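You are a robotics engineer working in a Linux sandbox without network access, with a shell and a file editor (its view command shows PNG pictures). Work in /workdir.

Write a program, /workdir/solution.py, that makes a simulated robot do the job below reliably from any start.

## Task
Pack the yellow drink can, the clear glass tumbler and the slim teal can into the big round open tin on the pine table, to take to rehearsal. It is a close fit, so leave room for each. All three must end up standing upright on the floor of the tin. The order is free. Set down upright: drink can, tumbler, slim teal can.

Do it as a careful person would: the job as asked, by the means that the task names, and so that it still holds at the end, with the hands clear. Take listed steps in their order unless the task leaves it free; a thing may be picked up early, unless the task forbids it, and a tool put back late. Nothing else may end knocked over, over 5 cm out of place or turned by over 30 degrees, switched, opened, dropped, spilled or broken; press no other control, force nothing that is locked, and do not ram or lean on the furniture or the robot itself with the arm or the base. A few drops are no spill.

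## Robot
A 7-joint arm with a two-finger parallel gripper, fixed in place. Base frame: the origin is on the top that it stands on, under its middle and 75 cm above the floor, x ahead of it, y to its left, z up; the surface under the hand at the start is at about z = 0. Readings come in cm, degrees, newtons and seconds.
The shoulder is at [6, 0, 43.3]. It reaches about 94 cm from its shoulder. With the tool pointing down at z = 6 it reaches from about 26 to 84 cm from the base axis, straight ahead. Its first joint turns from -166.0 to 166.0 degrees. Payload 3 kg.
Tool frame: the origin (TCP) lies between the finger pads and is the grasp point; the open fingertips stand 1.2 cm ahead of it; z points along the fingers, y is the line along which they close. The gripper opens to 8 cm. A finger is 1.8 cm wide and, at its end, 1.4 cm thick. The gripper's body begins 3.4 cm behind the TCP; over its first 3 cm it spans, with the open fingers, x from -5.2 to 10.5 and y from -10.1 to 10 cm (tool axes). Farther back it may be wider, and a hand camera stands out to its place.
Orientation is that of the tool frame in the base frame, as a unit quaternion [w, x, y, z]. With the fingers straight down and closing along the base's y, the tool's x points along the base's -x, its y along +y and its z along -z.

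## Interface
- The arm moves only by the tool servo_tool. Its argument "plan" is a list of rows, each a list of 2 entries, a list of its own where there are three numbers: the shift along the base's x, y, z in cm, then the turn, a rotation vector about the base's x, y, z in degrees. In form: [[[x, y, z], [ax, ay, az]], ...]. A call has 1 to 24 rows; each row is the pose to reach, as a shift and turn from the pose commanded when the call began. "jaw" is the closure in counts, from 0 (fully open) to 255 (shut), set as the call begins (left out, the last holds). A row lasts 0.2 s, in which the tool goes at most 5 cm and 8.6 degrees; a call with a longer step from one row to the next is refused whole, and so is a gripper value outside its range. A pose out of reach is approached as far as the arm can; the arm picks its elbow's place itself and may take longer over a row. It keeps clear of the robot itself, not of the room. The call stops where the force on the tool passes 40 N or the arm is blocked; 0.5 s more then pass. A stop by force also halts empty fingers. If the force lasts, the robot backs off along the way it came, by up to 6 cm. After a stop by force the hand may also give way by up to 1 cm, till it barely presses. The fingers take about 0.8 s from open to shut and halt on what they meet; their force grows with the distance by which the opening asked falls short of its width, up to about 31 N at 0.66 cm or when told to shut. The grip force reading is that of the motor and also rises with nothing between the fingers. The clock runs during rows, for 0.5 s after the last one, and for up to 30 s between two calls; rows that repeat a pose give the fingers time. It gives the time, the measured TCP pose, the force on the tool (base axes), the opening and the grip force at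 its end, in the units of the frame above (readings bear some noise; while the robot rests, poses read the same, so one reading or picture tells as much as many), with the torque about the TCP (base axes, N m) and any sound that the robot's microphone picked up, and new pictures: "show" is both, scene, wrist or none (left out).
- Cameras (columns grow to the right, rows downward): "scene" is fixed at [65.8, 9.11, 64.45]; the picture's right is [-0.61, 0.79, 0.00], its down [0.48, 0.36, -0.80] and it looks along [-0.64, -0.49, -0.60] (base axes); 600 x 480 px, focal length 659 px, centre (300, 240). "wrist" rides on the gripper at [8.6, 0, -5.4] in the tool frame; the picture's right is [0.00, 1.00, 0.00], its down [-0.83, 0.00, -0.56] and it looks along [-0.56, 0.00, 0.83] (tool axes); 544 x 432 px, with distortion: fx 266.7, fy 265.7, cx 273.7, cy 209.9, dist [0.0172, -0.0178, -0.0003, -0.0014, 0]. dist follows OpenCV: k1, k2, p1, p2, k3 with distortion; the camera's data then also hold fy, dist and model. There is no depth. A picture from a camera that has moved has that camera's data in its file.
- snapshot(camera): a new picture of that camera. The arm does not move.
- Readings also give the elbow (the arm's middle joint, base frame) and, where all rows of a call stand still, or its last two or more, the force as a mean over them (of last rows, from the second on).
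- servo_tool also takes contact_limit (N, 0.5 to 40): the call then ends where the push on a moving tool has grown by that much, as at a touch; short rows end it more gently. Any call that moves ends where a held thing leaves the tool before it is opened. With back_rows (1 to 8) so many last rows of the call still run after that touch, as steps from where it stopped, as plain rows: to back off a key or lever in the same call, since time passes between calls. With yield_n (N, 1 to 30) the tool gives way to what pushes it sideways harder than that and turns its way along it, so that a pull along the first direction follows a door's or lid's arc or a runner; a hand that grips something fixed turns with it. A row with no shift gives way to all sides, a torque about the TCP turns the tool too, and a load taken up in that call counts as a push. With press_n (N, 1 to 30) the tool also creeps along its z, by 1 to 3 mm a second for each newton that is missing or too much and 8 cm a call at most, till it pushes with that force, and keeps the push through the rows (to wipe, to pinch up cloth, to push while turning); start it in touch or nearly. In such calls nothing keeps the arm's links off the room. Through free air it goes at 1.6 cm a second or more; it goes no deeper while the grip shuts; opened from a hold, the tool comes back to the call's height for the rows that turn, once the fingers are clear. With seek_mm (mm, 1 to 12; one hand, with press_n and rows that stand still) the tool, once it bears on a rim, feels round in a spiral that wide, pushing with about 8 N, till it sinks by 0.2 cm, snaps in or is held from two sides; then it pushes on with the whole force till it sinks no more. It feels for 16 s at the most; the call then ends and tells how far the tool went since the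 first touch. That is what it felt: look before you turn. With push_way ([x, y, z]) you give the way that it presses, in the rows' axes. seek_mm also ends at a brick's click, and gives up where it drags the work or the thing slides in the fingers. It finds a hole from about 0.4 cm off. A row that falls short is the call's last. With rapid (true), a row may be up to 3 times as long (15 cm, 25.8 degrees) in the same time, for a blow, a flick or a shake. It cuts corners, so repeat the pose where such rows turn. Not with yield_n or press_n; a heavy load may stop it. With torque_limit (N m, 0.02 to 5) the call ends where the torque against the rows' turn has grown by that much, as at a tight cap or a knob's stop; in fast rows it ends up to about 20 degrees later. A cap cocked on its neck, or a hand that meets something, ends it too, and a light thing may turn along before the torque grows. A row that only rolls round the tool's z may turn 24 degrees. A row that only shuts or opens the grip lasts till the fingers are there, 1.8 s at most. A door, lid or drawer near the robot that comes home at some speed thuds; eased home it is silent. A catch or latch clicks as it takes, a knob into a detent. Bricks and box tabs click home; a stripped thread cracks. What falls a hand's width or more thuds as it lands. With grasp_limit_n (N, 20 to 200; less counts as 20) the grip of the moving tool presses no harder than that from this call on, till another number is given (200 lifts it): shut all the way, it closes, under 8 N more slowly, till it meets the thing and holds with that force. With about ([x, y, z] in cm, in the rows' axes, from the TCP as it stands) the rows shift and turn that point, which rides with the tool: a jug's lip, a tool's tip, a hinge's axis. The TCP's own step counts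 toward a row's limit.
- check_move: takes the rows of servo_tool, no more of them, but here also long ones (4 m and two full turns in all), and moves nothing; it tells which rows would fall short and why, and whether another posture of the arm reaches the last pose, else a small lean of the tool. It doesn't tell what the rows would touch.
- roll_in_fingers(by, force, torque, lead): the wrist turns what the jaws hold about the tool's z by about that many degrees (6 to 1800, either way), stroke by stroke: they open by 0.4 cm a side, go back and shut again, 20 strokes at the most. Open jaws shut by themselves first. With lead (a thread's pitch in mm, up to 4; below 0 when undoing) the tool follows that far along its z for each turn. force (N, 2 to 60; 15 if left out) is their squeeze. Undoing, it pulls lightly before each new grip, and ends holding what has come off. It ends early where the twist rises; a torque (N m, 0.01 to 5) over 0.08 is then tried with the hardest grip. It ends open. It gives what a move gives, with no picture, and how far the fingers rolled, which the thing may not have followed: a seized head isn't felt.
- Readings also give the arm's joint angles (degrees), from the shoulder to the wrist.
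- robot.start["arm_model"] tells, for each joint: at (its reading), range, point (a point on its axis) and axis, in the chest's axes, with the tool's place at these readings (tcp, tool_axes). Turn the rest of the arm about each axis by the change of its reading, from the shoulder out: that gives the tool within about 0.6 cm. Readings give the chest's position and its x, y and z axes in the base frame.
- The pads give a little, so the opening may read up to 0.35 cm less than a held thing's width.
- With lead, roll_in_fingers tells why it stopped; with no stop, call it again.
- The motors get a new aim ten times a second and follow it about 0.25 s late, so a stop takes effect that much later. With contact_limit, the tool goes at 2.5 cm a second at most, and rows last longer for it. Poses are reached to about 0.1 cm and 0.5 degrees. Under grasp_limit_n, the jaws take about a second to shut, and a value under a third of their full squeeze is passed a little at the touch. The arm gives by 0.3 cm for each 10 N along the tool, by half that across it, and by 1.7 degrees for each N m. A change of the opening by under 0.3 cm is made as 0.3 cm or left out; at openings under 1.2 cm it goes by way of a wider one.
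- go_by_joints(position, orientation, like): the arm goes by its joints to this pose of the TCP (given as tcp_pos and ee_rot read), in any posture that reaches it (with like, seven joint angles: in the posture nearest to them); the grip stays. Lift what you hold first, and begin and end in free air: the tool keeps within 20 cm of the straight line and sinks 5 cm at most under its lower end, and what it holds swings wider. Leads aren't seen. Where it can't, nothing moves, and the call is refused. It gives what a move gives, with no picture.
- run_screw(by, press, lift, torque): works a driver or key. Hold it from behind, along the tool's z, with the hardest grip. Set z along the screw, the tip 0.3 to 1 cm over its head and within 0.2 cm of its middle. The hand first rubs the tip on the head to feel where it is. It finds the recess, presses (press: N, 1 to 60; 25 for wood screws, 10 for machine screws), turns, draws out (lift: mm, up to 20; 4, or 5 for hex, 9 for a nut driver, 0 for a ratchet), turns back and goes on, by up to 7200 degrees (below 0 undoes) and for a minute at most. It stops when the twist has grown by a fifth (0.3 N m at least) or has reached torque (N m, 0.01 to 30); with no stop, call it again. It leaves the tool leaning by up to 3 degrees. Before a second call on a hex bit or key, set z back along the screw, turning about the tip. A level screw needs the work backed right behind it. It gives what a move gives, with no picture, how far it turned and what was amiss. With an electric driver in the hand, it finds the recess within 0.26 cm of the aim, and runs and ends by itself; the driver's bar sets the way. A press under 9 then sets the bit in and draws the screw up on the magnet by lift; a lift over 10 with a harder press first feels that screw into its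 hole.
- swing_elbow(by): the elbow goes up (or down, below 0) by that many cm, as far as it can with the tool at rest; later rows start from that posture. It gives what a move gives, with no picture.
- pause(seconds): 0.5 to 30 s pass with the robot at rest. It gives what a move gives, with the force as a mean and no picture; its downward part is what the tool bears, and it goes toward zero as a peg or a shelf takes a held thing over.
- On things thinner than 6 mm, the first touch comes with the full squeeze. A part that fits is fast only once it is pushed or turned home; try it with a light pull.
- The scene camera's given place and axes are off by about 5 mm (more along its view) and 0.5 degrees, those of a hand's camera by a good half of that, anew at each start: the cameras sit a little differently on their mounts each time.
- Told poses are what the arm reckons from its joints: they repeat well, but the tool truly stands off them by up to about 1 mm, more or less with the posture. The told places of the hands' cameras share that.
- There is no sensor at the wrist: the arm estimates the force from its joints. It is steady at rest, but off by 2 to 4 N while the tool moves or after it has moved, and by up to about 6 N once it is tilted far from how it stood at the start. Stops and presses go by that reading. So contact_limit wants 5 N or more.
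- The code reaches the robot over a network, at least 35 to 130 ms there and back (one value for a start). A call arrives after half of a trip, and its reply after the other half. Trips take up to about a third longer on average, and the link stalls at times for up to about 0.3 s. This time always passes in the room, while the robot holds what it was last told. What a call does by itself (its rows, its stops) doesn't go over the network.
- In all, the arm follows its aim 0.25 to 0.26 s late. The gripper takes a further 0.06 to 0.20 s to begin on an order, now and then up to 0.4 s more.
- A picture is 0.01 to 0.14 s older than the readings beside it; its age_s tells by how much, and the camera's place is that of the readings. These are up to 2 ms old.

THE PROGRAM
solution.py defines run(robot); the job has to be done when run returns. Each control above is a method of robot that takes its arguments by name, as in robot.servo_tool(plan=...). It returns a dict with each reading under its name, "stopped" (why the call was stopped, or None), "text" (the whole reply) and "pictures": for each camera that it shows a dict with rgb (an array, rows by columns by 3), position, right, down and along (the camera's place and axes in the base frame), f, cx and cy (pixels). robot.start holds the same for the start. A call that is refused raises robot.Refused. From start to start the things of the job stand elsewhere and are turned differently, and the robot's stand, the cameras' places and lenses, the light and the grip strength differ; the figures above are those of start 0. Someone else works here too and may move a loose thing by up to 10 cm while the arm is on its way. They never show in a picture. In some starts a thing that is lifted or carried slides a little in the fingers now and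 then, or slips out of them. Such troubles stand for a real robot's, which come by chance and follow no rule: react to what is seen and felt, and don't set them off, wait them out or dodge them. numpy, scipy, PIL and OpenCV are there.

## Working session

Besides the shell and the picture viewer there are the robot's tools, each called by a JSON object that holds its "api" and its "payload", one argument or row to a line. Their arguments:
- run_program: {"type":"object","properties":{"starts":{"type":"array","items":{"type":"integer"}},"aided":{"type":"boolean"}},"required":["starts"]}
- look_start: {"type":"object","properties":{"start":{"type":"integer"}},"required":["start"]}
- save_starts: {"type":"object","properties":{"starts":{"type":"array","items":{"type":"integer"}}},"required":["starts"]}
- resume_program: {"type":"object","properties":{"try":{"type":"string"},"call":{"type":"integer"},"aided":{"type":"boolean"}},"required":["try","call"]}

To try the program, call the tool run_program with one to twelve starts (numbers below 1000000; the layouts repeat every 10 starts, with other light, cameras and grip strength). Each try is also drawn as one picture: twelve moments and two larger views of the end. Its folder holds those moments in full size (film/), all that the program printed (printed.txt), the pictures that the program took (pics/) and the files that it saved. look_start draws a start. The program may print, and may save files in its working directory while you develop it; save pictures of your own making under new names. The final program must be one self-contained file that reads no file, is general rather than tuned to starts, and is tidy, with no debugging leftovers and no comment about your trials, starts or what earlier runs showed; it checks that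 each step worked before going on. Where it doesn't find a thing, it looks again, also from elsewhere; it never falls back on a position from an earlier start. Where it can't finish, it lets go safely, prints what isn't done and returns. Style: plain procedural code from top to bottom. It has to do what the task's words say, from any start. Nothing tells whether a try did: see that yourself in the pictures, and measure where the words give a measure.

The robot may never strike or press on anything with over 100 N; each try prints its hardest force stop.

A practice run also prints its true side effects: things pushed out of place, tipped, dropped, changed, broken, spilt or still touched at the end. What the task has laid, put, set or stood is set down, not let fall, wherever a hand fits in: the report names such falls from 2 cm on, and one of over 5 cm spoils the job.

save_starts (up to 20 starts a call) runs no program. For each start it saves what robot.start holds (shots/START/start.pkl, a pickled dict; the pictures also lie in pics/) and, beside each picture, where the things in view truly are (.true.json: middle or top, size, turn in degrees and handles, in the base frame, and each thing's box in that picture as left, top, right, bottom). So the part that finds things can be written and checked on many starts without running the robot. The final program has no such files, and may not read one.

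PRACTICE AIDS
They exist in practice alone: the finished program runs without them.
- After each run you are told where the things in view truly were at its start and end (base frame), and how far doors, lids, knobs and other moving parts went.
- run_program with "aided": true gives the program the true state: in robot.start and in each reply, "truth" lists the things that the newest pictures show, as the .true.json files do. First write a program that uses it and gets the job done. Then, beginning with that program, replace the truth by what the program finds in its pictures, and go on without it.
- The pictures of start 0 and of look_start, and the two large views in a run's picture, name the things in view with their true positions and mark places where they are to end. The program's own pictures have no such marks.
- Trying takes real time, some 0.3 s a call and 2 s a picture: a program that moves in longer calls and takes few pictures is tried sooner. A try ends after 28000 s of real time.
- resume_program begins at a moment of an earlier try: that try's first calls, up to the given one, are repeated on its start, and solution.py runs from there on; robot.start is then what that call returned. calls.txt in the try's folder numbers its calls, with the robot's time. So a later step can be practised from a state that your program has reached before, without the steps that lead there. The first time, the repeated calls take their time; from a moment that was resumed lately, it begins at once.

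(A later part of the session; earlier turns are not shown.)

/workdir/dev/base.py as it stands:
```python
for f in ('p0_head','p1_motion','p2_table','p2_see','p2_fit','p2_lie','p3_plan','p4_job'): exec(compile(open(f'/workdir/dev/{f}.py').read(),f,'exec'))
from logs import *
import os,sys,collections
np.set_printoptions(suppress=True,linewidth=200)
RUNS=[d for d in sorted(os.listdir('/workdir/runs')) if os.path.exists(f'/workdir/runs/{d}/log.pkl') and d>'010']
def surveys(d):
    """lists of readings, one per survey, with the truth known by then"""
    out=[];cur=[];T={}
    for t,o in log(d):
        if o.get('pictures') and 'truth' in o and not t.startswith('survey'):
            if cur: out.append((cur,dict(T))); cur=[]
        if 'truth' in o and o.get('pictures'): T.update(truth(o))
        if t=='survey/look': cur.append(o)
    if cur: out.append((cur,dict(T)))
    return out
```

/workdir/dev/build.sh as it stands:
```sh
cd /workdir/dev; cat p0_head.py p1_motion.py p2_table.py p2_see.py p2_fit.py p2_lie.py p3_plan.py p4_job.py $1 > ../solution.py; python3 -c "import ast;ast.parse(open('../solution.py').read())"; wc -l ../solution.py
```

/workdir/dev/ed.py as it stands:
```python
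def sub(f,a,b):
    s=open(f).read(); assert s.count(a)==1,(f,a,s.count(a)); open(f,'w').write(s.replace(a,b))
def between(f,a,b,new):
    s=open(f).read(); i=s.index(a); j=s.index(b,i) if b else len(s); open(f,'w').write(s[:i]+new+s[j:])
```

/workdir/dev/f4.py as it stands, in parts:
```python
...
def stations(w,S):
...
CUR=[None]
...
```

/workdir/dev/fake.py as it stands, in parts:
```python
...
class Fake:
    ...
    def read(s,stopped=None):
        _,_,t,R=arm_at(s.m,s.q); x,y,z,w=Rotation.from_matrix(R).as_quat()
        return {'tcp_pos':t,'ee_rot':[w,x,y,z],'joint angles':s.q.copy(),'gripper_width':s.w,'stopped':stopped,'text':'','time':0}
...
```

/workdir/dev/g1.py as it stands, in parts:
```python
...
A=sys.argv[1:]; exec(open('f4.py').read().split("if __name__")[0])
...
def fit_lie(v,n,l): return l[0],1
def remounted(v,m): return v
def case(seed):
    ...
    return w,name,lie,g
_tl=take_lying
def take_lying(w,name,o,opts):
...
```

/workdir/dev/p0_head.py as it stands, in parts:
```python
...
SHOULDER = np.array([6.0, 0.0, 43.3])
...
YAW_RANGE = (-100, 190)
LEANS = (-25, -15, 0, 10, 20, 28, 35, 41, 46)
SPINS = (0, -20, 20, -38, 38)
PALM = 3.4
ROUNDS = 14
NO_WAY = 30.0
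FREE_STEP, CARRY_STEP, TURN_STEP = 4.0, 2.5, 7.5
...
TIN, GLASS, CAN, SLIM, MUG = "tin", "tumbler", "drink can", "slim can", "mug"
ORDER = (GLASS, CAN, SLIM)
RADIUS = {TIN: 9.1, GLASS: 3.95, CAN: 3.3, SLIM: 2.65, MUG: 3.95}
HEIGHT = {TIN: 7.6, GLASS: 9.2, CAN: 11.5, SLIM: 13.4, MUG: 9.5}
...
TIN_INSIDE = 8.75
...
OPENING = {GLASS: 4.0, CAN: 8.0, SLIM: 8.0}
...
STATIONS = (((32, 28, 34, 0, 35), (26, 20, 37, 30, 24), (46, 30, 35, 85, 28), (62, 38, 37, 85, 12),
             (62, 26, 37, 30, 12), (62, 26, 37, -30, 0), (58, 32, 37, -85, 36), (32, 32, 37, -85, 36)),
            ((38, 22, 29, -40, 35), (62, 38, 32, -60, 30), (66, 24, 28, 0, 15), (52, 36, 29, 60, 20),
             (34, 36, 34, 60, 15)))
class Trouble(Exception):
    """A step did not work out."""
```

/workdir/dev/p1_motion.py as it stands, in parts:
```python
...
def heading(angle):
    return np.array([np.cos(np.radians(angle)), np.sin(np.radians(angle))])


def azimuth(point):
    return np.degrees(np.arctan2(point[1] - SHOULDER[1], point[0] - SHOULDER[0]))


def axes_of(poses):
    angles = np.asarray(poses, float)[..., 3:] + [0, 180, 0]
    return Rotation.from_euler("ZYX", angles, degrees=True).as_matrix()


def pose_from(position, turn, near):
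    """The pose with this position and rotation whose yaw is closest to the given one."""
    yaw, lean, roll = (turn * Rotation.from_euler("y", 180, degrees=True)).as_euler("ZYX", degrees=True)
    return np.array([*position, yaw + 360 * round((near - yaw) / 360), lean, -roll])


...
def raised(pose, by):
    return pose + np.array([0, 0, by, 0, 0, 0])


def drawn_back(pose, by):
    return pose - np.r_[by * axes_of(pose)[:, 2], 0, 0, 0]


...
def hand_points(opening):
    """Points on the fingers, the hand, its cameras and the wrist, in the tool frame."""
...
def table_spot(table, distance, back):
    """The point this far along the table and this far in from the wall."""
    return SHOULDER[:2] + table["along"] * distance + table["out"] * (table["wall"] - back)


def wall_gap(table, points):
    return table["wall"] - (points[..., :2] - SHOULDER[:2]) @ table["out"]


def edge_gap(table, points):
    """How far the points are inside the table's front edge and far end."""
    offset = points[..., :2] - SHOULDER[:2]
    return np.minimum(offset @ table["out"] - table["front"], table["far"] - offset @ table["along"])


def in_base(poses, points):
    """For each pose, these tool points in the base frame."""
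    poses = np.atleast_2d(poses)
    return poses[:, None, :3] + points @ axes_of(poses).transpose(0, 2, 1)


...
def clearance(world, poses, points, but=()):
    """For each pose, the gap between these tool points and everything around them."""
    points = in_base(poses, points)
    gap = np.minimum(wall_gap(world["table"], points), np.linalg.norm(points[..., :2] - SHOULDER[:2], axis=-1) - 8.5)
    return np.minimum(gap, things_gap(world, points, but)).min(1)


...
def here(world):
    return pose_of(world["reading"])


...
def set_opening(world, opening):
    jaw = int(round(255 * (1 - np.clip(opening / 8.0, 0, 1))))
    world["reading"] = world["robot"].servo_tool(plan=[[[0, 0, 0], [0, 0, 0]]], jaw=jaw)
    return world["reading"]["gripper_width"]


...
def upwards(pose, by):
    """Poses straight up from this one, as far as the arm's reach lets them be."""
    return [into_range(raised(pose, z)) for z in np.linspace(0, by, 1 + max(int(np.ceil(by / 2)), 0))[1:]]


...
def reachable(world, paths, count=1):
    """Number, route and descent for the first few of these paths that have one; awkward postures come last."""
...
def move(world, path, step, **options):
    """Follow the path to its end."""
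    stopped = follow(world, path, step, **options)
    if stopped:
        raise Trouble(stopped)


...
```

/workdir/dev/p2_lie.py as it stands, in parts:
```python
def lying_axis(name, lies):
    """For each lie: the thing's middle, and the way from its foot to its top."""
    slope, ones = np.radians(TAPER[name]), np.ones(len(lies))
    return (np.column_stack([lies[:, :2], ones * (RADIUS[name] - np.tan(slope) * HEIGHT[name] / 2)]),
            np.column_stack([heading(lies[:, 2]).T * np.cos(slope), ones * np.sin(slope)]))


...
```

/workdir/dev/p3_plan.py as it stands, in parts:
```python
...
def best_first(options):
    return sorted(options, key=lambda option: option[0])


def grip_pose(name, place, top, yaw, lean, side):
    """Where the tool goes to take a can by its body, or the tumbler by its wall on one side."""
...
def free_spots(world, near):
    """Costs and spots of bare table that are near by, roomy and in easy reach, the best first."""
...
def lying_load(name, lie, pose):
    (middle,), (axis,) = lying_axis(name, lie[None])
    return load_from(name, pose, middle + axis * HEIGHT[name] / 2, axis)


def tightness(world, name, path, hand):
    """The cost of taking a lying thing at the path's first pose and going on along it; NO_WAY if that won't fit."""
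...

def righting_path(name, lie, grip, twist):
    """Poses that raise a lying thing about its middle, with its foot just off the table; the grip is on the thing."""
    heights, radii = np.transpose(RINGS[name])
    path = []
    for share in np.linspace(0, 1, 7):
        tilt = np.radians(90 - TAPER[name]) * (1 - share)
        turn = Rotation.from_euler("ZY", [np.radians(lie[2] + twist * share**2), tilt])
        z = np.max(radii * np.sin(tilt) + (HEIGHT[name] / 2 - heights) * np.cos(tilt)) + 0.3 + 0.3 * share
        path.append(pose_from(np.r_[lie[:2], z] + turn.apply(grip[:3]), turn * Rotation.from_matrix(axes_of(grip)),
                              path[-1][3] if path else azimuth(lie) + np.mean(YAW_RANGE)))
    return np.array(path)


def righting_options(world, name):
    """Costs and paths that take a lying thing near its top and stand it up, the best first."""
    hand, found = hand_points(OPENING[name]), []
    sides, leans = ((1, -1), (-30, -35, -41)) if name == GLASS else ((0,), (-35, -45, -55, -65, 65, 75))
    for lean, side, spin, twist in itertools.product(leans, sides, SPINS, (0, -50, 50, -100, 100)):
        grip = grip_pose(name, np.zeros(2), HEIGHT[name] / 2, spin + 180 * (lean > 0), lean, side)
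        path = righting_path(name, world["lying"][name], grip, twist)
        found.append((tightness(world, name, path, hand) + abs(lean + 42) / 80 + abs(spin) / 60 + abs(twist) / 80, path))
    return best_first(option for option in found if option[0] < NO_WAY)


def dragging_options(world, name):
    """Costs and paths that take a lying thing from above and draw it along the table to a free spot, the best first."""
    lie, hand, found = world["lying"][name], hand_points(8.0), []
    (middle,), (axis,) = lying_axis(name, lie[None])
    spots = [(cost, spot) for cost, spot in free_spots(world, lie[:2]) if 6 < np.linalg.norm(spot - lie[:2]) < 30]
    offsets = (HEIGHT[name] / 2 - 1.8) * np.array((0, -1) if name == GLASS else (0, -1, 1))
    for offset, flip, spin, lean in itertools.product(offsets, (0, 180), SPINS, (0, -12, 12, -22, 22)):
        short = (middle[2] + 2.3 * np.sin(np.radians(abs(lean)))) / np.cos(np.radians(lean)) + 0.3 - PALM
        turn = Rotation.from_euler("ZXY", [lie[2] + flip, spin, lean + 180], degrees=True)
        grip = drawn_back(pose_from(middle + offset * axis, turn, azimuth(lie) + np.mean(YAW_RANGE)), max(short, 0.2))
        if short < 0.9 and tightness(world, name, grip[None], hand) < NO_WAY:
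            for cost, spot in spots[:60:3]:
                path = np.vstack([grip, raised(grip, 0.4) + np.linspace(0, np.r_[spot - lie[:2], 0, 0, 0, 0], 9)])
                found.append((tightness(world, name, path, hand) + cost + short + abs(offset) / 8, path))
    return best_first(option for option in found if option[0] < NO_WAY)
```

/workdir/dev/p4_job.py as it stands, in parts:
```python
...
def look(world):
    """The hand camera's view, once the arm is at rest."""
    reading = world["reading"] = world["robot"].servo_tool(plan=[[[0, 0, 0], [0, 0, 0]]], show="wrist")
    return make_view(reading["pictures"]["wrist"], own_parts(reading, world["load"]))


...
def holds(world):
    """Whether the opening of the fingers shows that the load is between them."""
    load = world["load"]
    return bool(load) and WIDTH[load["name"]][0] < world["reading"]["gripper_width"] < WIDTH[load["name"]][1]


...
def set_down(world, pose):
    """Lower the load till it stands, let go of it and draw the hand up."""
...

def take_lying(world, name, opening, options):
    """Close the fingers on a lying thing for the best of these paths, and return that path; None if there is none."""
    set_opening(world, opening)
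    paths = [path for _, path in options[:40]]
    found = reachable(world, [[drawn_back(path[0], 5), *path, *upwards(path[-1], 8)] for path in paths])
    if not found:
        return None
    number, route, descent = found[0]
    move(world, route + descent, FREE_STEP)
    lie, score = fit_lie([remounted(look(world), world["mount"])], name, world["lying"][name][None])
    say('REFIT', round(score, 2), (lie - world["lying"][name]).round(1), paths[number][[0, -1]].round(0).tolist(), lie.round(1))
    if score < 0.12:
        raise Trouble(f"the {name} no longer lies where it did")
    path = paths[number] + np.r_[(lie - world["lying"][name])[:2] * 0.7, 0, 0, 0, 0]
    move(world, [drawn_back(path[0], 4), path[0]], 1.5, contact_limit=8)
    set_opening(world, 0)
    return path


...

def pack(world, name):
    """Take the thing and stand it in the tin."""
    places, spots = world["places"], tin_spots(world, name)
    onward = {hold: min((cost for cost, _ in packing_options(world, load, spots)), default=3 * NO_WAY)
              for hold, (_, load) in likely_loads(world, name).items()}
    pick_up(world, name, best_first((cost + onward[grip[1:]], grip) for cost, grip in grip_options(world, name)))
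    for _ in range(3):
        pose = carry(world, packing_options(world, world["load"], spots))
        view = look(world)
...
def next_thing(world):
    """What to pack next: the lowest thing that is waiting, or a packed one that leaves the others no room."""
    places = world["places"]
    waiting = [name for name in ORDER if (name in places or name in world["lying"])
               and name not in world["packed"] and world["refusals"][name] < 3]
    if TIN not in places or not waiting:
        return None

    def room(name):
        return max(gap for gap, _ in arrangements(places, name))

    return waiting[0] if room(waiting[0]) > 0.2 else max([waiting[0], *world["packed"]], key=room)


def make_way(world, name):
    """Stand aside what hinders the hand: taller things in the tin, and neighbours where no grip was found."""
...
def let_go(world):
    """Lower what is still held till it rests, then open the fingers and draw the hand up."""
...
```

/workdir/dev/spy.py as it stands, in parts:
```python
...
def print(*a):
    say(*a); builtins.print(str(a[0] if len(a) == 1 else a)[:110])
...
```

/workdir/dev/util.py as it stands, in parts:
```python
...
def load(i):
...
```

View /workdir/runs/039_start1007/film.png

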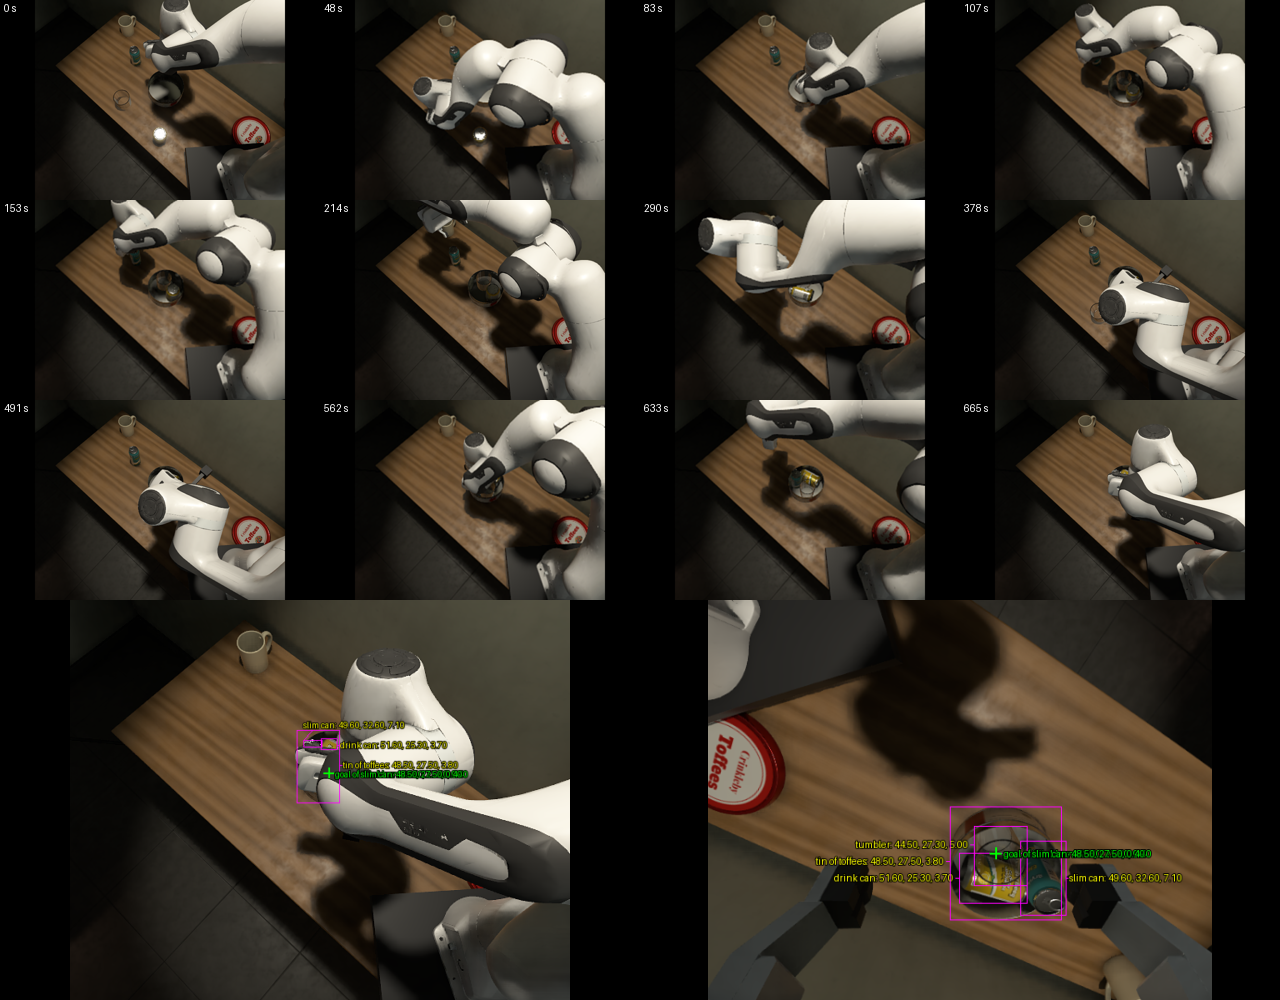

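View /workdir/runs/037_start33/film.png

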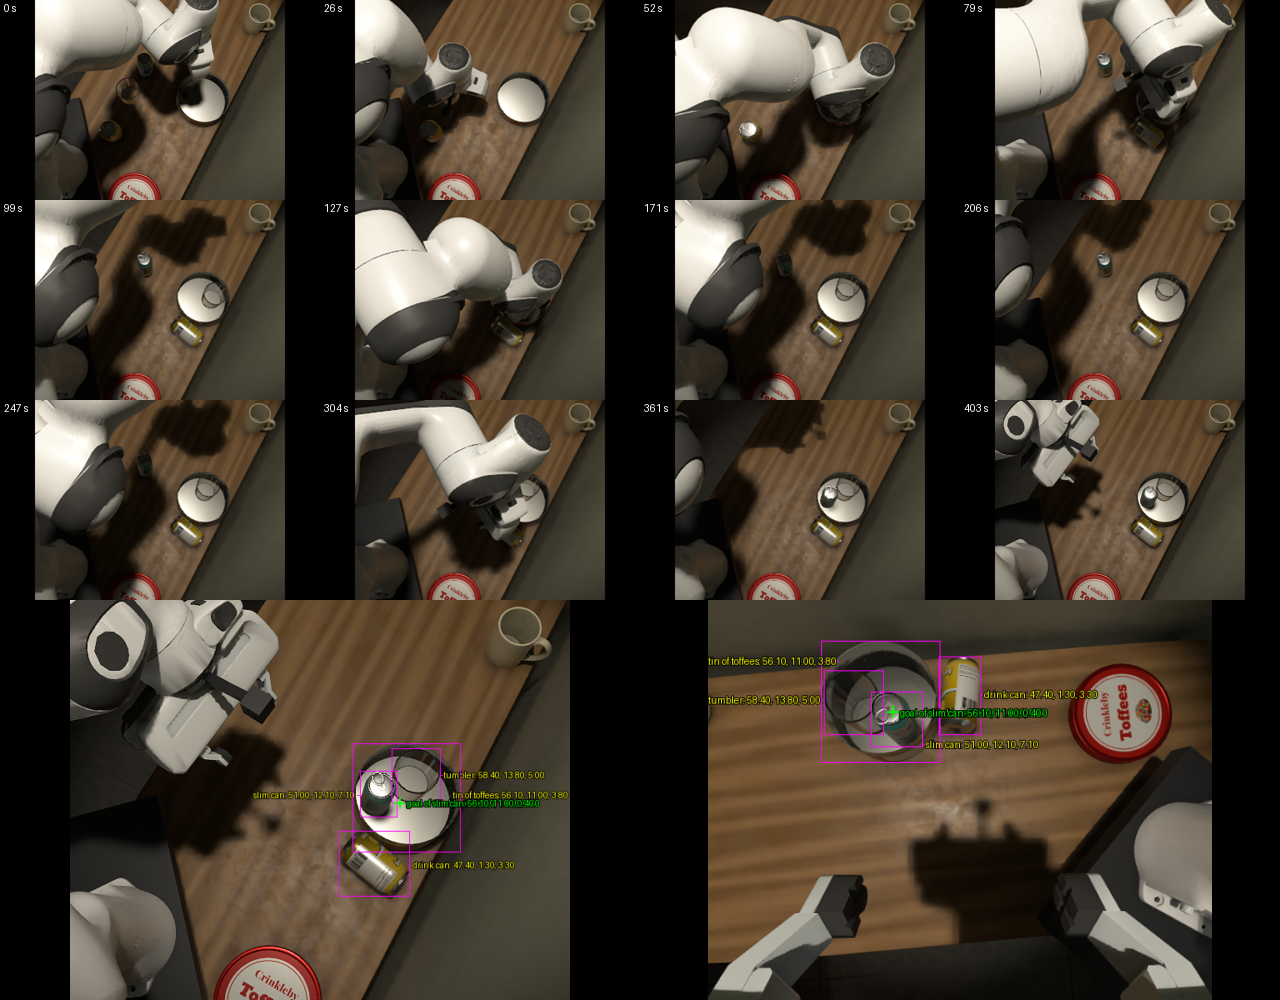

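```bash
cd /workdir/runs; ls 037_start33 028_start1007; grep -l "slipped out\|left the tool" */printed.txt | wc -l; for d in $(grep -l "slipped out" 02*/printed.txt); do echo $d $(cat $d | cut -c1-60 | tr '\n' '|'); done | tail -40; cat /workdir/dev/rep.py
```

```text
028_start1007:
calls.txt
film
film.png
pics
printed.txt
solution.py

037_start33:
calls.txt
film
film.png
log.pkl
notes.txt
pics
printed.txt
solution.py
33
026_start324/printed.txt Trying again: the drink can is no longer where it was|Trying again: the drink can slipped out|Trying again: the drink can slipped out|
026_start358/printed.txt Trying again: the slim can slipped out|
026_start68/printed.txt Trying again: the tumbler is no longer where it was|Trying again: the slim can slipped out|
026_start77/printed.txt Trying again: the drink can slipped out|Trying again: the drink can slipped out|
027_start86/printed.txt Trying again: the tumbler is no longer where it was|Trying again: the tumbler slipped out|Trying again: the drink can slipped out|Not done: the tumbler does not stand in the tin.|
027_start88/printed.txt Trying again: the slim can slipped out|
027_start89/printed.txt Trying again: the slim can slipped out|
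028_start1002/printed.txt Trying again: the drink can is no longer where it was|Trying again: the drink can slipped out|
028_start1006/printed.txt Trying again: the slim can slipped out|Trying again: the slim can slipped out|
028_start1007/printed.txt Trying again: the slim can slipped out|Trying again: the slim can slipped out|Trying again: the slim can slipped out|Not done: the slim can does not stand in the tin.|
028_start1008/printed.txt Trying again: the drink can slipped out|Trying again: the drink can slipped out|
exec(open('/workdir/dev/base.py').read())
for d in RUNS:
    if not d.startswith(tuple(sys.argv[1:])): continue
    L=log(d); T0={};T={}; ev=[]
    for t,o in L:
        if 'truth' in o and o.get('pictures'):
            tt=truth(o)
            for k,v in tt.items(): T0.setdefault(k,v)
            T.update(tt)
        st=o.get('stopped') or ''
        if 'left the tool' in st:
            ld=o['load']; pts=in_base(pose_of(o),load_points(ld))[0]
            ev.append('SLIP %s f%.1f d%.0f'%(ld['name'][:4],pts[:,2].min(),np.linalg.norm(pts[:,:2].mean(0)-o['places']['tin'])))
        elif st and 'set_down' not in t: ev.append('STOP '+t+' '+st[:50])
        if o.get('sound'): ev.append('snd '+str(o['sound'])[:20])
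    if not T: print(d,ev); continue
    c={k:np.array(v['centre'][:2]) for k,v in T.items()}
    gaps=[TIN_INSIDE-RADIUS[n]-np.linalg.norm(c[n]-c[TIN]) for n in ORDER]+[np.linalg.norm(c[a]-c[b])-RADIUS[a]-RADIUS[b] for a in ORDER for b in ORDER if a<b]
    print(d,'gap %.1f'%min(gaps),'tilt',max(T[n]['tilt'] for n in ORDER),'tin %.1f'%np.linalg.norm(c[TIN]-T0[TIN]['centre'][:2]),ev)
```

```bash
cd /workdir/dev && cat > g3.py <<'EOF'
"""which bearings can be righted on a free spot"""
import sys
B=sys.argv[1:]; sys.argv=sys.argv[:1]; exec(open('g1.py').read().split("if __name__=='__main__':\n  for seed")[0])
for name in ORDER[int(B[0]):int(B[1])]:
  for i in (0,3):
    for d,b in ((40,32),(52,36)):
        r=''
        for rel in range(-180,180,30):
            w,_,_,_=case(i); tb=w['table']; w['places']={TIN:table_spot(tb,80,12)}
            p=table_spot(tb,d,b); w['lying']={name:np.r_[p,azimuth(p)+rel]}; CUR[0]=name
            o=righting_options(w,name); paths=[x for _,x in o[:40]]
            f=reachable(w,[[drawn_back(path[0],5),*path,*upwards(path[-1],8)] for path in paths])
            r+='%5s'%('%.1f'%o[f[0][0]][0] if f else '-')
        print(name[:4],i,d,b,r,flush=True)
EOF
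(timeout 570 python3 g3.py 0 1 > /tmp/g3a.txt 2>&1 &); timeout 570 python3 g3.py 1 3 > /tmp/g3b.txt 2>&1; echo "             $(seq -s '  ' -180 30 150)"; cat /tmp/g3a.txt /tmp/g3b.txt
```

```text
             -180  -150  -120  -90  -60  -30  0  30  60  90  120  150
tumb 0 40 32   1.4    -  0.7  3.3    -  0.7  1.1    -  0.8  1.0  0.7  0.0
tumb 0 52 36   0.8    -  0.4  0.8  0.0  0.8  1.4  0.3  0.7  1.1  0.6  0.0
tumb 3 40 32   3.5    -    -    -    -  0.6  1.0    -    -    -  0.8  0.1
tumb 3 52 36   0.8    -  0.6  1.0  0.1  0.7  2.0  0.3  0.7  1.3  0.6  0.0
drin 0 40 32   3.1  2.1  1.5  2.0  1.5  2.0  2.0  1.3    -  1.4  0.7  0.7
drin 0 52 36   2.1  1.3  1.3  1.3  1.3  1.3  2.0  2.6    -  0.7  0.7  0.0
drin 3 40 32   3.3  2.1  1.5  2.1  2.6  0.7  2.0    -    -    -  1.3  0.7
drin 3 52 36   0.9  1.3  1.3  1.3  1.3  1.3  2.0  2.6    -  1.4  1.3  0.0
slim 0 40 32     -  1.5  1.5  2.1  1.5  2.1  2.1  1.4    -  2.4  1.4  0.9
slim 0 52 36   2.1  1.4  1.4  1.4  1.4  1.4  1.5  2.7    -  1.7  1.4  0.2
slim 3 40 32     -  2.8  1.5  2.1  2.7  0.8  2.8    -    -    -  1.4  0.8
slim 3 52 36   1.6  1.4  1.4  1.4  1.4  1.4  2.1  2.7    -  2.4  1.4  0.2
```

```bash
cd /workdir/dev && cat ed.py && mkdir -p v3 && cp p0_head.py p1_motion.py p2_*.py p3_plan.py p4_job.py v3/ && python3 - <<'EOF'
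import re
s=open('p3_plan.py').read()
a=s.index('def righting_options')
s=s[:a]+'''def righting_options(world, name):
    """Costs and paths that take a lying thing near its top and stand it up, the best first."""
    hand, found = hand_points(OPENING[name]), []
    sides, leans = ((1, -1), (-30, -35, -41)) if name == GLASS else ((0,), (-35, -45, -55, -65, 65, 75))
    for lean, side, spin, twist in itertools.product(leans, sides, SPINS, (0, -50, 50, -100, 100)):
        grip = grip_pose(name, np.zeros(2), HEIGHT[name] / 2, spin + 180 * (lean > 0), lean, side)
        path = righting_path(name, world["lying"][name], grip, twist)
        cost = abs(lean + 42) / 80 + abs(spin) / 60 + abs(twist) / 80
        found.append((cost + tightness(world, name, path, hand), path))
    return best_first(option for option in found if option[0] < NO_WAY)


def pose_across(position, bearing, spin, lean):
    """The pose that closes across this bearing, spun about it and leaning along it."""
    turn = Rotation.from_euler("ZXY", [bearing, spin, lean + 180], degrees=True)
    return pose_from(position, turn, azimuth(position) + np.mean(YAW_RANGE))


def dragging_path(lie, grip, spot):
    """Poses that draw a lying thing to the spot, just off the table, and turn it the way that suits the arm."""
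    twist = (azimuth(spot) + HANDY_BEARING - lie[2] + 90) % 180 - 90
    path = [grip]
    for share in np.linspace(0, 1, 9):
        angle = twist * share**2
        offset = (grip[:2] - lie[:2]) @ heading([angle, angle + 90]).T
        path.append(np.r_[lie[:2] + share * (spot - lie[:2]) + offset, grip[2:] + [0.4, angle, 0, 0]])
    return np.array(path)


def dragging_options(world, name):
    """Costs and paths that take a lying thing from above and draw it to a free spot, the best first."""
    lie, hand, found = world["lying"][name], hand_points(8.0), []
    (middle,), (axis,) = lying_axis(name, lie[None])
    spots = [(cost, spot) for cost, spot in free_spots(world, lie[:2]) if np.linalg.norm(spot - lie[:2]) < 35]
    offsets = (HEIGHT[name] / 2 - 1.8) * np.array((0, -1) if name == GLASS else (0, -1, 1))
    for offset, flip, spin, lean in itertools.product(offsets, (0, 180), SPINS, (0, -12, 12, -22, 22)):
        short = (middle[2] + 2.3 * np.sin(np.radians(abs(lean)))) / np.cos(np.radians(lean)) + 0.3 - PALM
        grip = drawn_back(pose_across(middle + offset * axis, lie[2] + flip, spin, lean), max(short, 0.2))
        if short < 0.9 and tightness(world, name, grip[None], hand) < NO_WAY:
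            for cost, spot in spots[:48:4]:
                path = dragging_path(lie, grip, spot)
                if YAW_RANGE[0] < path[-1, 3] - azimuth(spot) < YAW_RANGE[1]:
                    found.append((cost + short + abs(offset) / 8 + tightness(world, name, path, hand), path))
    return best_first(option for option in found if option[0] < NO_WAY)


def pushing_options(world, name):
    """Costs and paths on which the shut fingers push a lying thing lengthwise, the best first."""
    lie, hand, found = world["lying"][name], hand_points(0.0), []
    for way, flip, lean, rise, reach in itertools.product(heading([lie[2], lie[2] + 180]).T, (0, 90, 180, 270),
                                                          (0, -15, 15, -30, 30), (0.0, 1.0, 2.0), (14, 9)):
        start = pose_across(np.r_[lie[:2] - way * (HEIGHT[name] / 2 + 2.8), RADIUS[name] + rise], lie[2] + flip, 0, lean)
        path = start + np.linspace(0, np.r_[reach * way, 0, 0, 0, 0], 7)
        if clearance(world, start, hand)[0] > 0.4 and edge_gap(world["table"], lie[:2] + reach * way) > 8:
            cost = abs(lean) / 40 + rise / 4 + flip % 180 / 200 - reach / 10
            found.append((cost + tightness(world, name, path, hand), path))
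    return best_first(option for option in found if option[0] < NO_WAY - 2)
'''
open('p3_plan.py','w').write(s)
s=open('p0_head.py').read()
s=s.replace('SPINS = (0, -20, 20, -38, 38)\n','SPINS = (0, -20, 20, -38, 38)\nHANDY_BEARING = 150\n')
open('p0_head.py','w').write(s)
s=open('p4_job.py').read()
a=s.index('def take_lying'); b=s.index('def pack(')
s=s[:a]+'''def go_to_lying(world, name, opening, options):
    """Put the fingers at a lying thing for the best of these paths, shut them, and return that path, if any."""
    set_opening(world, opening)
    paths = [path for _, path in options[:40]]
    found = reachable(world, [[drawn_back(path[0], 5), *path, *upwards(path[-1], 8)] for path in paths])
    if not found:
        return None
    number, route, descent = found[0]
    move(world, route + descent, FREE_STEP)
    lie, score = fit_lie([remounted(look(world), world["mount"])], name, world["lying"][name][None])
    shift = 0.7 * (lie - world["lying"][name])[:2] if score > 0.12 else np.zeros(2)
    path = paths[number] + np.r_[shift, 0, 0, 0, 0]
    move(world, [drawn_back(path[0], 4), path[0]], 1.5, contact_limit=8)
    set_opening(world, 0)
    return path


def stand_up(world, name):
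    """Stand up a thing that has fallen on its side. Where there is no room for that, get it into the open first."""
    path = go_to_lying(world, name, OPENING[name], righting_options(world, name))
    if path is None:
        for opening, options in ((8.0, dragging_options), (0.0, pushing_options)):
            path = go_to_lying(world, name, opening, options(world, name))
            if path is not None:
                move(world, path, 1.5, contact_limit=12)
                raise Trouble(f"the fallen {name} had to be moved into the open")
        world["refusals"][name] += 1
        raise Trouble(f"no way to stand the {name} up")
    world["load"] = lying_load(name, world["lying"].pop(name), here(world))
    if not holds(world):
        raise Trouble(f"the fingers missed the {name}")
    move(world, path, 1.0)
    set_down(world, raised(path[-1], -0.6))


'''+s[b:]
s=s.replace('''    if TIN not in places or not waiting:
        return None
''','''    if TIN not in places or not waiting:
        return None
    if any(np.linalg.norm(lie[:2] - places[TIN]) < TIN_INSIDE for lie in world["lying"].values()):
        return None
''')
open('p4_job.py','w').write(s)
s=open('g1.py').read()
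a=s.index('_tl=take_lying')
s=s[:a]+'''_tl=go_to_lying
def go_to_lying(w,name,o,opts):
    p=_tl(w,name,o,opts); LAST[:]=[p,len(opts),o]; return p
LAST=[]
if __name__=='__main__':
  for seed in (range(int(A[0]),int(A[1])) if len(A)==2 else map(int,A)):
    w,name,lie,g=case(seed); t=time.time(); r=''
    for k in range(4):
      try: stand_up(w,name); r+='up '; make_way(w,name); pack(w,name); r+='packed'; break
      except Trouble as e:
        if 'into the open' not in str(e): r+='FAIL %s (%d)'%(e,LAST[1]); break
        p=LAST[0]; l=w['lying'][name]
        if LAST[2]:
            ld=lying_load(name,l,p[0]); top=in_base(p[-1],ld['top'][None])[0,0]; ax=axes_of(p[-1])@ld['axis']
            n=np.r_[(top-ax*HEIGHT[name]/2)[:2],np.degrees(np.arctan2(ax[1],ax[0]))]
        else: d=(p[-1]-p[0])[:2]; n=l+np.r_[d*(1-1.8/np.linalg.norm(d)),0]
        w['lying'][name]=n; r+='%s%.0f(%.0f) '%('drag' if LAST[2] else 'push',np.linalg.norm((n-l)[:2]),(n[2]-azimuth(n)+180)%360-180)
        let_go(w)
        with contextlib.redirect_stdout(io.StringIO()): stations(w,STATIONS[0])
    print(seed,name[:4],'gap %.0f r %.0f rel %.0f wall %.0f'%(g,np.linalg.norm(lie[:2]-SHOULDER[:2]),(lie[2]-azimuth(lie)+180)%360-180,wall_gap(w['table'],lie)),r,'%.0fs'%(time.time()-t),flush=True)
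'''
open('g1.py','w').write(s)
EOF
(timeout 570 python3 g1.py 0 40 > /tmp/g1a.txt 2>&1 &); timeout 570 python3 g1.py 40 80 > /tmp/g1b.txt 2>&1; sleep 5; cat /tmp/g1a.txt /tmp/g1b.txt | grep -v "[0-9] up packed"; cat /tmp/g1a.txt /tmp/g1b.txt | grep -c packed;  cat /tmp/g1a.txt /tmp/g1b.txt | wc -l
```

```text
def sub(f,a,b):
    s=open(f).read(); assert s.count(a)==1,(f,a,s.count(a)); open(f,'w').write(s.replace(a,b))
def between(f,a,b,new):
    s=open(f).read(); i=s.index(a); j=s.index(b,i) if b else len(s); open(f,'w').write(s[:i]+new+s[j:])
4 slim gap 4 r 77 rel 108 wall 10 FAIL no way to stand the slim can up (0) 0s
7 slim gap 4 r 64 rel -83 wall 25 push12(-94) drag2(-30) up packed 3s
9 drin gap 2 r 20 rel -116 wall 28 FAIL no way to stand the drink can up (0) 0s
11 tumb gap 5 r 53 rel -78 wall 40 drag2(-30) drag0(-30) up packed 9s
12 slim gap 12 r 69 rel 54 wall 18 drag21(-30) up packed 9s
14 tumb gap 1 r 62 rel 139 wall 47 FAIL no way to stand the tumbler up (0) 1s
16 slim gap 11 r 73 rel -25 wall 18 drag27(-30) up packed 4s
17 slim gap 3 r 57 rel -49 wall 35 push12(-41) up packed 2s
19 slim gap 0 r 41 rel -39 wall 29 drag11(-30) up packed 6s
20 slim gap 10 r 54 rel 96 wall 19 drag6(150) up packed 11s
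21 drin gap 6 r 68 rel -40 wall 20 drag5(-30) drag0(-30) drag0(-30) drag0(-30)  11s
23 tumb gap 5 r 30 rel -91 wall 34 FAIL no way to stand the tumbler up (0) 1s
26 slim gap 10 r 73 rel 168 wall 14 drag15(150) drag9(150) up packed 3s
27 tumb gap 6 r 55 rel -132 wall 44 drag11(150) up packed 7s
30 tumb gap 0 r 38 rel 23 wall 25 FAIL no way to stand the tumbler up (0) 1s
31 slim gap 13 r 72 rel -23 wall 23 drag14(-30) up packed 3s
32 slim gap 8 r 67 rel -31 wall 10 drag22(-30) up packed 6s
34 tumb gap 4 r 74 rel -120 wall 32 FAIL no way to stand the tumbler up (0) 0s
35 tumb gap 11 r 76 rel -53 wall 49 drag26(-30) up packed 6s
41 slim gap 2 r 58 rel 103 wall 11 drag17(150) drag4(150) drag0(150) drag0(150)  4s
42 tumb gap 0 r 35 rel -21 wall 19 drag14(-30) drag0(-30) drag0(-30) drag0(-30)  29s
43 slim gap 2 r 37 rel 69 wall 18 push12(53) up packed 7s
44 slim gap 12 r 83 rel -86 wall 18 push7(-81) FAIL no way to stand the slim can up (0) 1s
46 slim gap 4 r 68 rel 9 wall 5 FAIL no way to stand the slim can up (0) 0s
47 tumb gap 2 r 43 rel 59 wall 40 FAIL no way to stand the tumbler up (0) 2s
48 tumb gap 6 r 50 rel 33 wall 30 drag12(-30) up packed 9s
50 slim gap 3 r 44 rel 164 wall 24 drag6(150) up packed 3s
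52 slim gap 16 r 69 rel -41 wall 20 drag22(-30) up packed 6s
54 drin gap 0 r 69 rel 129 wall 21 FAIL no way to stand the drink can up (0) 0s
55 slim gap 10 r 55 rel -109 wall 15 drag9(-30) up packed 5s
56 drin gap 2 r 45 rel 39 wall 35 drag6(-30) up packed 29s
57 tumb gap 7 r 65 rel 7 wall 37 drag2(-30) drag0(-30) drag0(-30) drag0(-30)  2s
58 slim gap 0 r 52 rel -53 wall 17 push7(-47) drag15(-30) up packed 6s
60 drin gap 4 r 26 rel 159 wall 41 drag24(150) up packed 3s
63 drin gap 1 r 37 rel 35 wall 25 drag8(-30) drag0(-30) drag0(-30) drag0(-30)  6s
64 slim gap 5 r 80 rel -7 wall 23 drag14(-30) drag7(-30) up packed 2s
66 slim gap 18 r 78 rel -103 wall 11 FAIL no way to stand the slim can up (0) 0s
70 slim gap 1 r 41 rel 156 wall 21 push7(151) push12(137) drag22(150) up packed 15s
71 slim gap 18 r 77 rel -17 wall 19 drag13(-30) up packed 2s
72 slim gap 21 r 77 rel -44 wall 14 drag30(-30) up packed 6s
73 slim gap 0 r 37 rel 7 wall 23 drag18(-30) up packed 7s
76 slim gap 23 r 83 rel 79 wall 15 FAIL no way to stand the slim can up (0) 0s
78 slim gap 2 r 51 rel 168 wall 26 drag8(150) up packed 3s
63
80
```

```bash
cd /workdir/dev && python3 - <<'EOF'
from ed import *
between('p3_plan.py','def dragging_path','def pushing_options','''def handy_lies(world, name):
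    """Costs and lies on free spots near by, from which this lying thing could be stood up; the best first."""
    lie, found = world["lying"][name], []
    spots = [(cost, spot) for cost, spot in free_spots(world, lie[:2]) if 5 < np.linalg.norm(spot - lie[:2]) < 35]
    for (cost, spot), twist in itertools.product(spots[:40:5], (0, -45, 45, -90, 90)):
        goal = np.r_[spot, lie[2] + twist]
        options = righting_options({**world, "lying": {**world["lying"], name: goal}}, name)
        if options:
            found.append((cost + options[0][0] + abs(twist) / 90 + 8 / len(options), goal))
    return best_first(found)[:12]


def dragging_path(lie, grip, goal):
    """Poses that draw a thing from one lie to another, just off the table."""
    path = [grip]
    for share in np.linspace(0, 1, 9):
        angle = (goal[2] - lie[2]) * share**2
        offset = (grip[:2] - lie[:2]) @ heading([angle, angle + 90]).T
        path.append(np.r_[lie[:2] + share * (goal - lie)[:2] + offset, grip[2:] + [0.4, angle, 0, 0]])
    return np.array(path)


def dragging_options(world, name):
    """Costs and paths that take a lying thing from above and draw it to a better lie, the best first."""
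    lie, hand, grips = world["lying"][name], hand_points(8.0), []
    (middle,), (axis,) = lying_axis(name, lie[None])
    offsets = (HEIGHT[name] / 2 - 1.8) * np.array((0, -1) if name == GLASS else (0, -1, 1))
    for offset, flip, spin, lean in itertools.product(offsets, (0, 180), SPINS, (0, -12, 12, -22, 22)):
        short = (middle[2] + 2.3 * np.sin(np.radians(abs(lean)))) / np.cos(np.radians(lean)) + 0.3 - PALM
        grip = drawn_back(pose_across(middle + offset * axis, lie[2] + flip, spin, lean), max(short, 0.2))
        if short < 0.9 and tightness(world, name, grip[None], hand) < NO_WAY:
            grips.append((short + abs(offset) / 8, grip))
    paths = [(cost + own, dragging_path(lie, grip, goal))
             for cost, goal in (handy_lies(world, name) if grips else []) for own, grip in grips]
    return roomy_first(world, name, paths, hand)


''')
between('p3_plan.py','def pushing_options',None,'''def pushing_options(world, name):
    """Costs and paths on which the shut fingers push a lying thing lengthwise, the best first."""
    lie, hand, paths = world["lying"][name], hand_points(0.0), []
    for way, flip, lean, rise, reach in itertools.product(heading([lie[2], lie[2] + 180]).T, (0, 90, 180, 270),
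                                                          (0, -15, 15, -30, 30), (0.0, 1.0, 2.0), (14, 9)):
        behind = lie[:2] - way * (HEIGHT[name] / 2 + 2.8)
        start = pose_across(np.r_[behind, RADIUS[name] + rise], lie[2] + flip, 0, lean)
        if clearance(world, start, hand)[0] > 0.4 and edge_gap(world["table"], lie[:2] + reach * way) > 8:
            paths.append((abs(lean) / 40 + rise / 4 + flip % 180 / 200 - reach / 10,
                          start + np.linspace(0, np.r_[reach * way, 0, 0, 0, 0], 7)))
    return roomy_first(world, name, paths, hand)
''')
between('p3_plan.py','def righting_options','def pose_across','''def righting_options(world, name):
    """Costs and paths that take a lying thing near its top and stand it up, the best first."""
    sides, leans = ((1, -1), (-30, -35, -41)) if name == GLASS else ((0,), (-35, -45, -55, -65, 65, 75))
    paths = []
    for lean, side, spin, twist in itertools.product(leans, sides, SPINS, (0, -50, 50, -100, 100)):
        grip = grip_pose(name, np.zeros(2), HEIGHT[name] / 2, spin + 180 * (lean > 0), lean, side)
        paths.append((abs(lean + 42) / 80 + abs(spin) / 60 + abs(twist) / 80,
                      righting_path(name, world["lying"][name], grip, twist)))
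    return roomy_first(world, name, paths, hand_points(OPENING[name]))


''')
sub('p3_plan.py','def righting_path(','''def roomy_first(world, name, paths, hand):
    """Of these costs and paths for a lying thing, those that fit and end with a usable yaw, the best first."""
    rated = [(cost, tightness(world, name, path, hand), path) for cost, path in paths
             if YAW_RANGE[0] < path[-1, 3] - azimuth(path[-1]) < YAW_RANGE[1]]
    return best_first((cost + tight, path) for cost, tight, path in rated if tight < NO_WAY)


def righting_path(''')
sub('p0_head.py','HANDY_BEARING = 150\n','')
EOF
(timeout 570 python3 g1.py 0 40 > /tmp/g1a.txt 2>&1 &); timeout 570 python3 g1.py 40 80 > /tmp/g1b.txt 2>&1; sleep 5; cat /tmp/g1a.txt /tmp/g1b.txt | grep -v "[0-9] up packed"; cat /tmp/g1a.txt /tmp/g1b.txt | grep -c packed;  cat /tmp/g1a.txt /tmp/g1b.txt | wc -l
```

```text
3 slim gap 6 r 39 rel 120 wall 31 drag7(116) up packed 23s
4 slim gap 4 r 77 rel 108 wall 10 FAIL no way to stand the slim can up (0) 0s
7 slim gap 4 r 64 rel -83 wall 25 push12(-94) drag6(-98) up packed 10s
9 drin gap 2 r 20 rel -116 wall 28 FAIL no way to stand the drink can up (0) 0s
11 tumb gap 5 r 53 rel -78 wall 40 drag6(-39) up packed 22s
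12 slim gap 12 r 69 rel 54 wall 18 drag21(46) up packed 18s
14 tumb gap 1 r 62 rel 139 wall 47 FAIL no way to stand the tumbler up (0) 0s
16 slim gap 11 r 73 rel -25 wall 18 drag22(-40) up packed 11s
17 slim gap 3 r 57 rel -49 wall 35 push12(-41) up packed 2s
19 slim gap 0 r 41 rel -39 wall 29 drag11(-47) up packed 15s
20 slim gap 10 r 54 rel 96 wall 19 drag14(81) up FAIL no way to set the slim can down (26) 25s
21 drin gap 6 r 68 rel -40 wall 20 drag13(-51) up packed 10s
23 tumb gap 5 r 30 rel -91 wall 34 FAIL no way to stand the tumbler up (0) 9s
26 slim gap 10 r 73 rel 168 wall 14 drag29(146) up packed 10s
27 tumb gap 6 r 55 rel -132 wall 44 drag11(143) up packed 12s
30 tumb gap 0 r 38 rel 23 wall 25 FAIL no way to stand the tumbler up (0) 0s
31 slim gap 13 r 72 rel -23 wall 23 drag27(-41) up packed 11s
32 slim gap 8 r 67 rel -31 wall 10 drag31(-58) up packed 13s
33 slim gap 1 r 39 rel 102 wall 25 drag14(90) up packed 23s
34 tumb gap 4 r 74 rel -120 wall 32 FAIL no way to stand the tumbler up (0) 0s
35 tumb gap 11 r 76 rel -53 wall 49 drag26(-46) up packed 12s
41 slim gap 2 r 58 rel 103 wall 11 FAIL no way to stand the slim can up (0) 7s
42 tumb gap 0 r 35 rel -21 wall 19 drag20(-55) up packed 19s
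43 slim gap 2 r 37 rel 69 wall 18 push12(53) up packed 18s
44 slim gap 12 r 83 rel -86 wall 18 push7(-81) FAIL no way to stand the slim can up (0) 1s
46 slim gap 4 r 68 rel 9 wall 5 FAIL no way to stand the slim can up (0) 0s
47 tumb gap 2 r 43 rel 59 wall 40 FAIL no way to stand the tumbler up (0) 2s
48 tumb gap 6 r 50 rel 33 wall 30 drag14(-24) up packed 19s
50 slim gap 3 r 44 rel 164 wall 24 drag13(150) up packed 15s
52 slim gap 16 r 69 rel -41 wall 20 drag22(-53) up packed 13s
54 drin gap 0 r 69 rel 129 wall 21 FAIL no way to stand the drink can up (0) 0s
55 slim gap 10 r 55 rel -109 wall 15 drag18(-172) up packed 13s
56 drin gap 2 r 45 rel 39 wall 35 drag6(34) up packed 35s
57 tumb gap 7 r 65 rel 7 wall 37 drag5(96) up packed 18s
58 slim gap 0 r 52 rel -53 wall 17 FAIL no way to stand the slim can up (0) 0s
60 drin gap 4 r 26 rel 159 wall 41 drag12(167) up packed 16s
63 drin gap 1 r 37 rel 35 wall 25 drag9(92) push12(113) drag11(94) drag7(130)  43s
64 slim gap 5 r 80 rel -7 wall 23 drag22(26) drag15(69) up packed 22s
66 slim gap 18 r 78 rel -103 wall 11 FAIL no way to stand the slim can up (0) 0s
70 slim gap 1 r 41 rel 156 wall 21 push7(151) FAIL no way to stand the slim can up (0) 2s
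71 slim gap 18 r 77 rel -17 wall 19 drag27(-34) up packed 11s
72 slim gap 21 r 77 rel -44 wall 14 drag27(-57) up packed 13s
73 slim gap 0 r 37 rel 7 wall 23 drag18(-11) up packed 18s
76 slim gap 23 r 83 rel 79 wall 15 FAIL no way to stand the slim can up (0) 0s
78 slim gap 2 r 51 rel 168 wall 26 drag8(160) up packed 13s
63
80
```

```bash
cd /workdir/dev && python3 - <<'EOF'
from ed import *
between('p3_plan.py','def roomy_first','def righting_path(','''def roomy_first(world, name, paths, hand):
    """Of these costs and paths for a lying thing, those that fit, the best first."""
    rated = [(cost, tightness(world, name, path, hand), path) for cost, path in paths]
    return best_first((cost + tight, path) for cost, tight, path in rated if tight < NO_WAY)


''')
sub('p3_plan.py','''        options = righting_options({**world, "lying": {**world["lying"], name: goal}}, name)
        if options:
            found.append((cost + options[0][0] + abs(twist) / 90 + 8 / len(options), goal))
''','''        costs = [own for own, path in righting_options({**world, "lying": {**world["lying"], name: goal}}, name)
                 if np.all(np.abs(path[:, 3] - azimuth(spot) - np.mean(YAW_RANGE)) < 125)]
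        if costs:
            found.append((cost + costs[0] + abs(twist) / 90 + 8 / len(costs), goal))
''')
EOF
(timeout 570 python3 g1.py 0 40 > /tmp/g1a.txt 2>&1 &); timeout 570 python3 g1.py 40 80 > /tmp/g1b.txt 2>&1; sleep 5; cat /tmp/g1a.txt /tmp/g1b.txt | grep -v "packed"; cat /tmp/g1a.txt /tmp/g1b.txt | grep -c packed;  cat /tmp/g1a.txt /tmp/g1b.txt | wc -l; sh build.sh spy.py
```

```text
4 slim gap 4 r 77 rel 108 wall 10 FAIL no way to stand the slim can up (0) 0s
9 drin gap 2 r 20 rel -116 wall 28 FAIL no way to stand the drink can up (0) 0s
14 tumb gap 1 r 62 rel 139 wall 47 FAIL no way to stand the tumbler up (0) 0s
20 slim gap 10 r 54 rel 96 wall 19 drag14(81) up FAIL no way to set the slim can down (30) 30s
23 tumb gap 5 r 30 rel -91 wall 34 FAIL no way to stand the tumbler up (0) 12s
30 tumb gap 0 r 38 rel 23 wall 25 FAIL no way to stand the tumbler up (0) 0s
34 tumb gap 4 r 74 rel -120 wall 32 FAIL no way to stand the tumbler up (0) 0s
41 slim gap 2 r 58 rel 103 wall 11 FAIL no way to stand the slim can up (0) 9s
44 slim gap 12 r 83 rel -86 wall 18 push7(-81) FAIL no way to stand the slim can up (0) 1s
46 slim gap 4 r 68 rel 9 wall 5 FAIL no way to stand the slim can up (0) 0s
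47 tumb gap 2 r 43 rel 59 wall 40 FAIL no way to stand the tumbler up (0) 2s
54 drin gap 0 r 69 rel 129 wall 21 FAIL no way to stand the drink can up (0) 0s
64 slim gap 5 r 80 rel -7 wall 23 FAIL no way to stand the slim can up (0) 10s
66 slim gap 18 r 78 rel -103 wall 11 FAIL no way to stand the slim can up (0) 0s
76 slim gap 23 r 83 rel 79 wall 15 FAIL no way to stand the slim can up (0) 0s
65
80
1296 ../solution.py
```

{"api": "resume_program", "payload": {
  "try": "011_start33",
  "call": 42
}}

```text
start 33: the program ran to its end; ended at 420 s after 252 calls; force stops 0; side effects: soda can tipped; soda can was dropped, not set down; drink can was let fall 12 cm into its place; picture: runs/040_start33/film.png
truly, at the start (base frame, cm): drink can middle [22.1, 8.1, 5.8], turned 31.0 degrees; cookie tin top [56.1, 11.0, 0.4], turned 25.0 degrees; tumbler middle [31.2, 20.4, 4.6], turned 45.0 degrees; slim can middle [39.4, 27.6, 6.7], turned 47.0 degrees; tin of toffees middle [56.1, 11.0, 3.8], turned 25.0 degrees; mug middle [86.5, 33.8, 4.8], turned -45.0 degrees
truly, at the end (base frame, cm): drink can middle [47.4, 1.3, 3.3], turned -145.0 degrees; cookie tin top [56.1, 11.0, 0.4], turned 25.0 degrees; tumbler middle [57.3, 14.6, 5.0], turned -39.0 degrees; slim can middle [50.9, 10.2, 7.1], turned 50.0 degrees; tin of toffees middle [56.1, 11.0, 3.8], turned 25.0 degrees
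Trying again: no way to stand the drink can up
Trying again: no way to stand the drink can up
Trying again: no way to stand the drink can up
Trying again: no way to stand the drink can up
Trying again: no way to stand the drink can up
Trying again: no way to stand the drink can up
Not done: the drink can does not stand in the tin.
```

```bash
cd /workdir/dev && cat > g4.py <<'EOF'
import sys,pickle
exec(open('fake.py').read())
L=pickle.load(open('/workdir/runs/040_start33/log.pkl','rb'))
o=L[-1][1]
w={'table':o['table'],'places':o['places'],'lying':{CAN:np.array([47.4,1.1,304.])},'load':None,'reading':o,'model':L[0][1].get('arm_model')}
w['places'].pop(SLIM); print(w['places'])
lie=w['lying'][CAN]; name=CAN
print('wall',wall_gap(w['table'],lie),[wall_gap(w['table'],lie[:2]+s*heading(304)*5.75) for s in (1,-1)], np.degrees(np.arctan2(*w['table']['out'][::-1])))
hand=hand_points(0)
for way in heading([lie[2], lie[2] + 180]).T:
  for flip in (0,90,180,270):
    for lean in (0,-15,15,-30,30,-45,45):
      for rise in (0,2):
        behind = lie[:2] - way * (HEIGHT[name] / 2 + 2.8)
        start = pose_across(np.r_[behind, RADIUS[name] + rise], lie[2] + flip, 0, lean)
        c=clearance(w,start,hand)[0]
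        if c>0.2: print(way.round(1),flip,lean,rise,round(c,1),[tightness(w,name,start + np.linspace(0, np.r_[reach * way, 0, 0, 0, 0], 7),hand) for reach in (9,14)])
EOF
python3 g4.py
```

```text
{'tin': array([55.95801595, 10.9355155 ]), 'mug': array([85.30999855, 35.15781157]), 'tumbler': array([57.22756458, 14.60459295])}
wall 9.308033992303677 [np.float64(3.665601174348261), np.float64(14.950466810259083)] -44.90000000000001
[ 0.6 -0.8] 0 0 2 1.1 [30.0, 30.0]
[ 0.6 -0.8] 0 -15 2 0.4 [30.0, 30.0]
[ 0.6 -0.8] 0 15 2 0.4 [30.0, 30.0]
[ 0.6 -0.8] 90 0 2 0.6 [30.0, 30.0]
[ 0.6 -0.8] 90 -15 2 0.4 [30.0, 30.0]
[ 0.6 -0.8] 90 -30 2 0.4 [30.0, 30.0]
[ 0.6 -0.8] 180 0 2 1.1 [30.0, 30.0]
[ 0.6 -0.8] 180 15 2 0.4 [30.0, 30.0]
[ 0.6 -0.8] 270 0 2 0.6 [30.0, 30.0]
[ 0.6 -0.8] 270 15 2 0.4 [30.0, 30.0]
[ 0.6 -0.8] 270 30 2 0.4 [30.0, 30.0]
```

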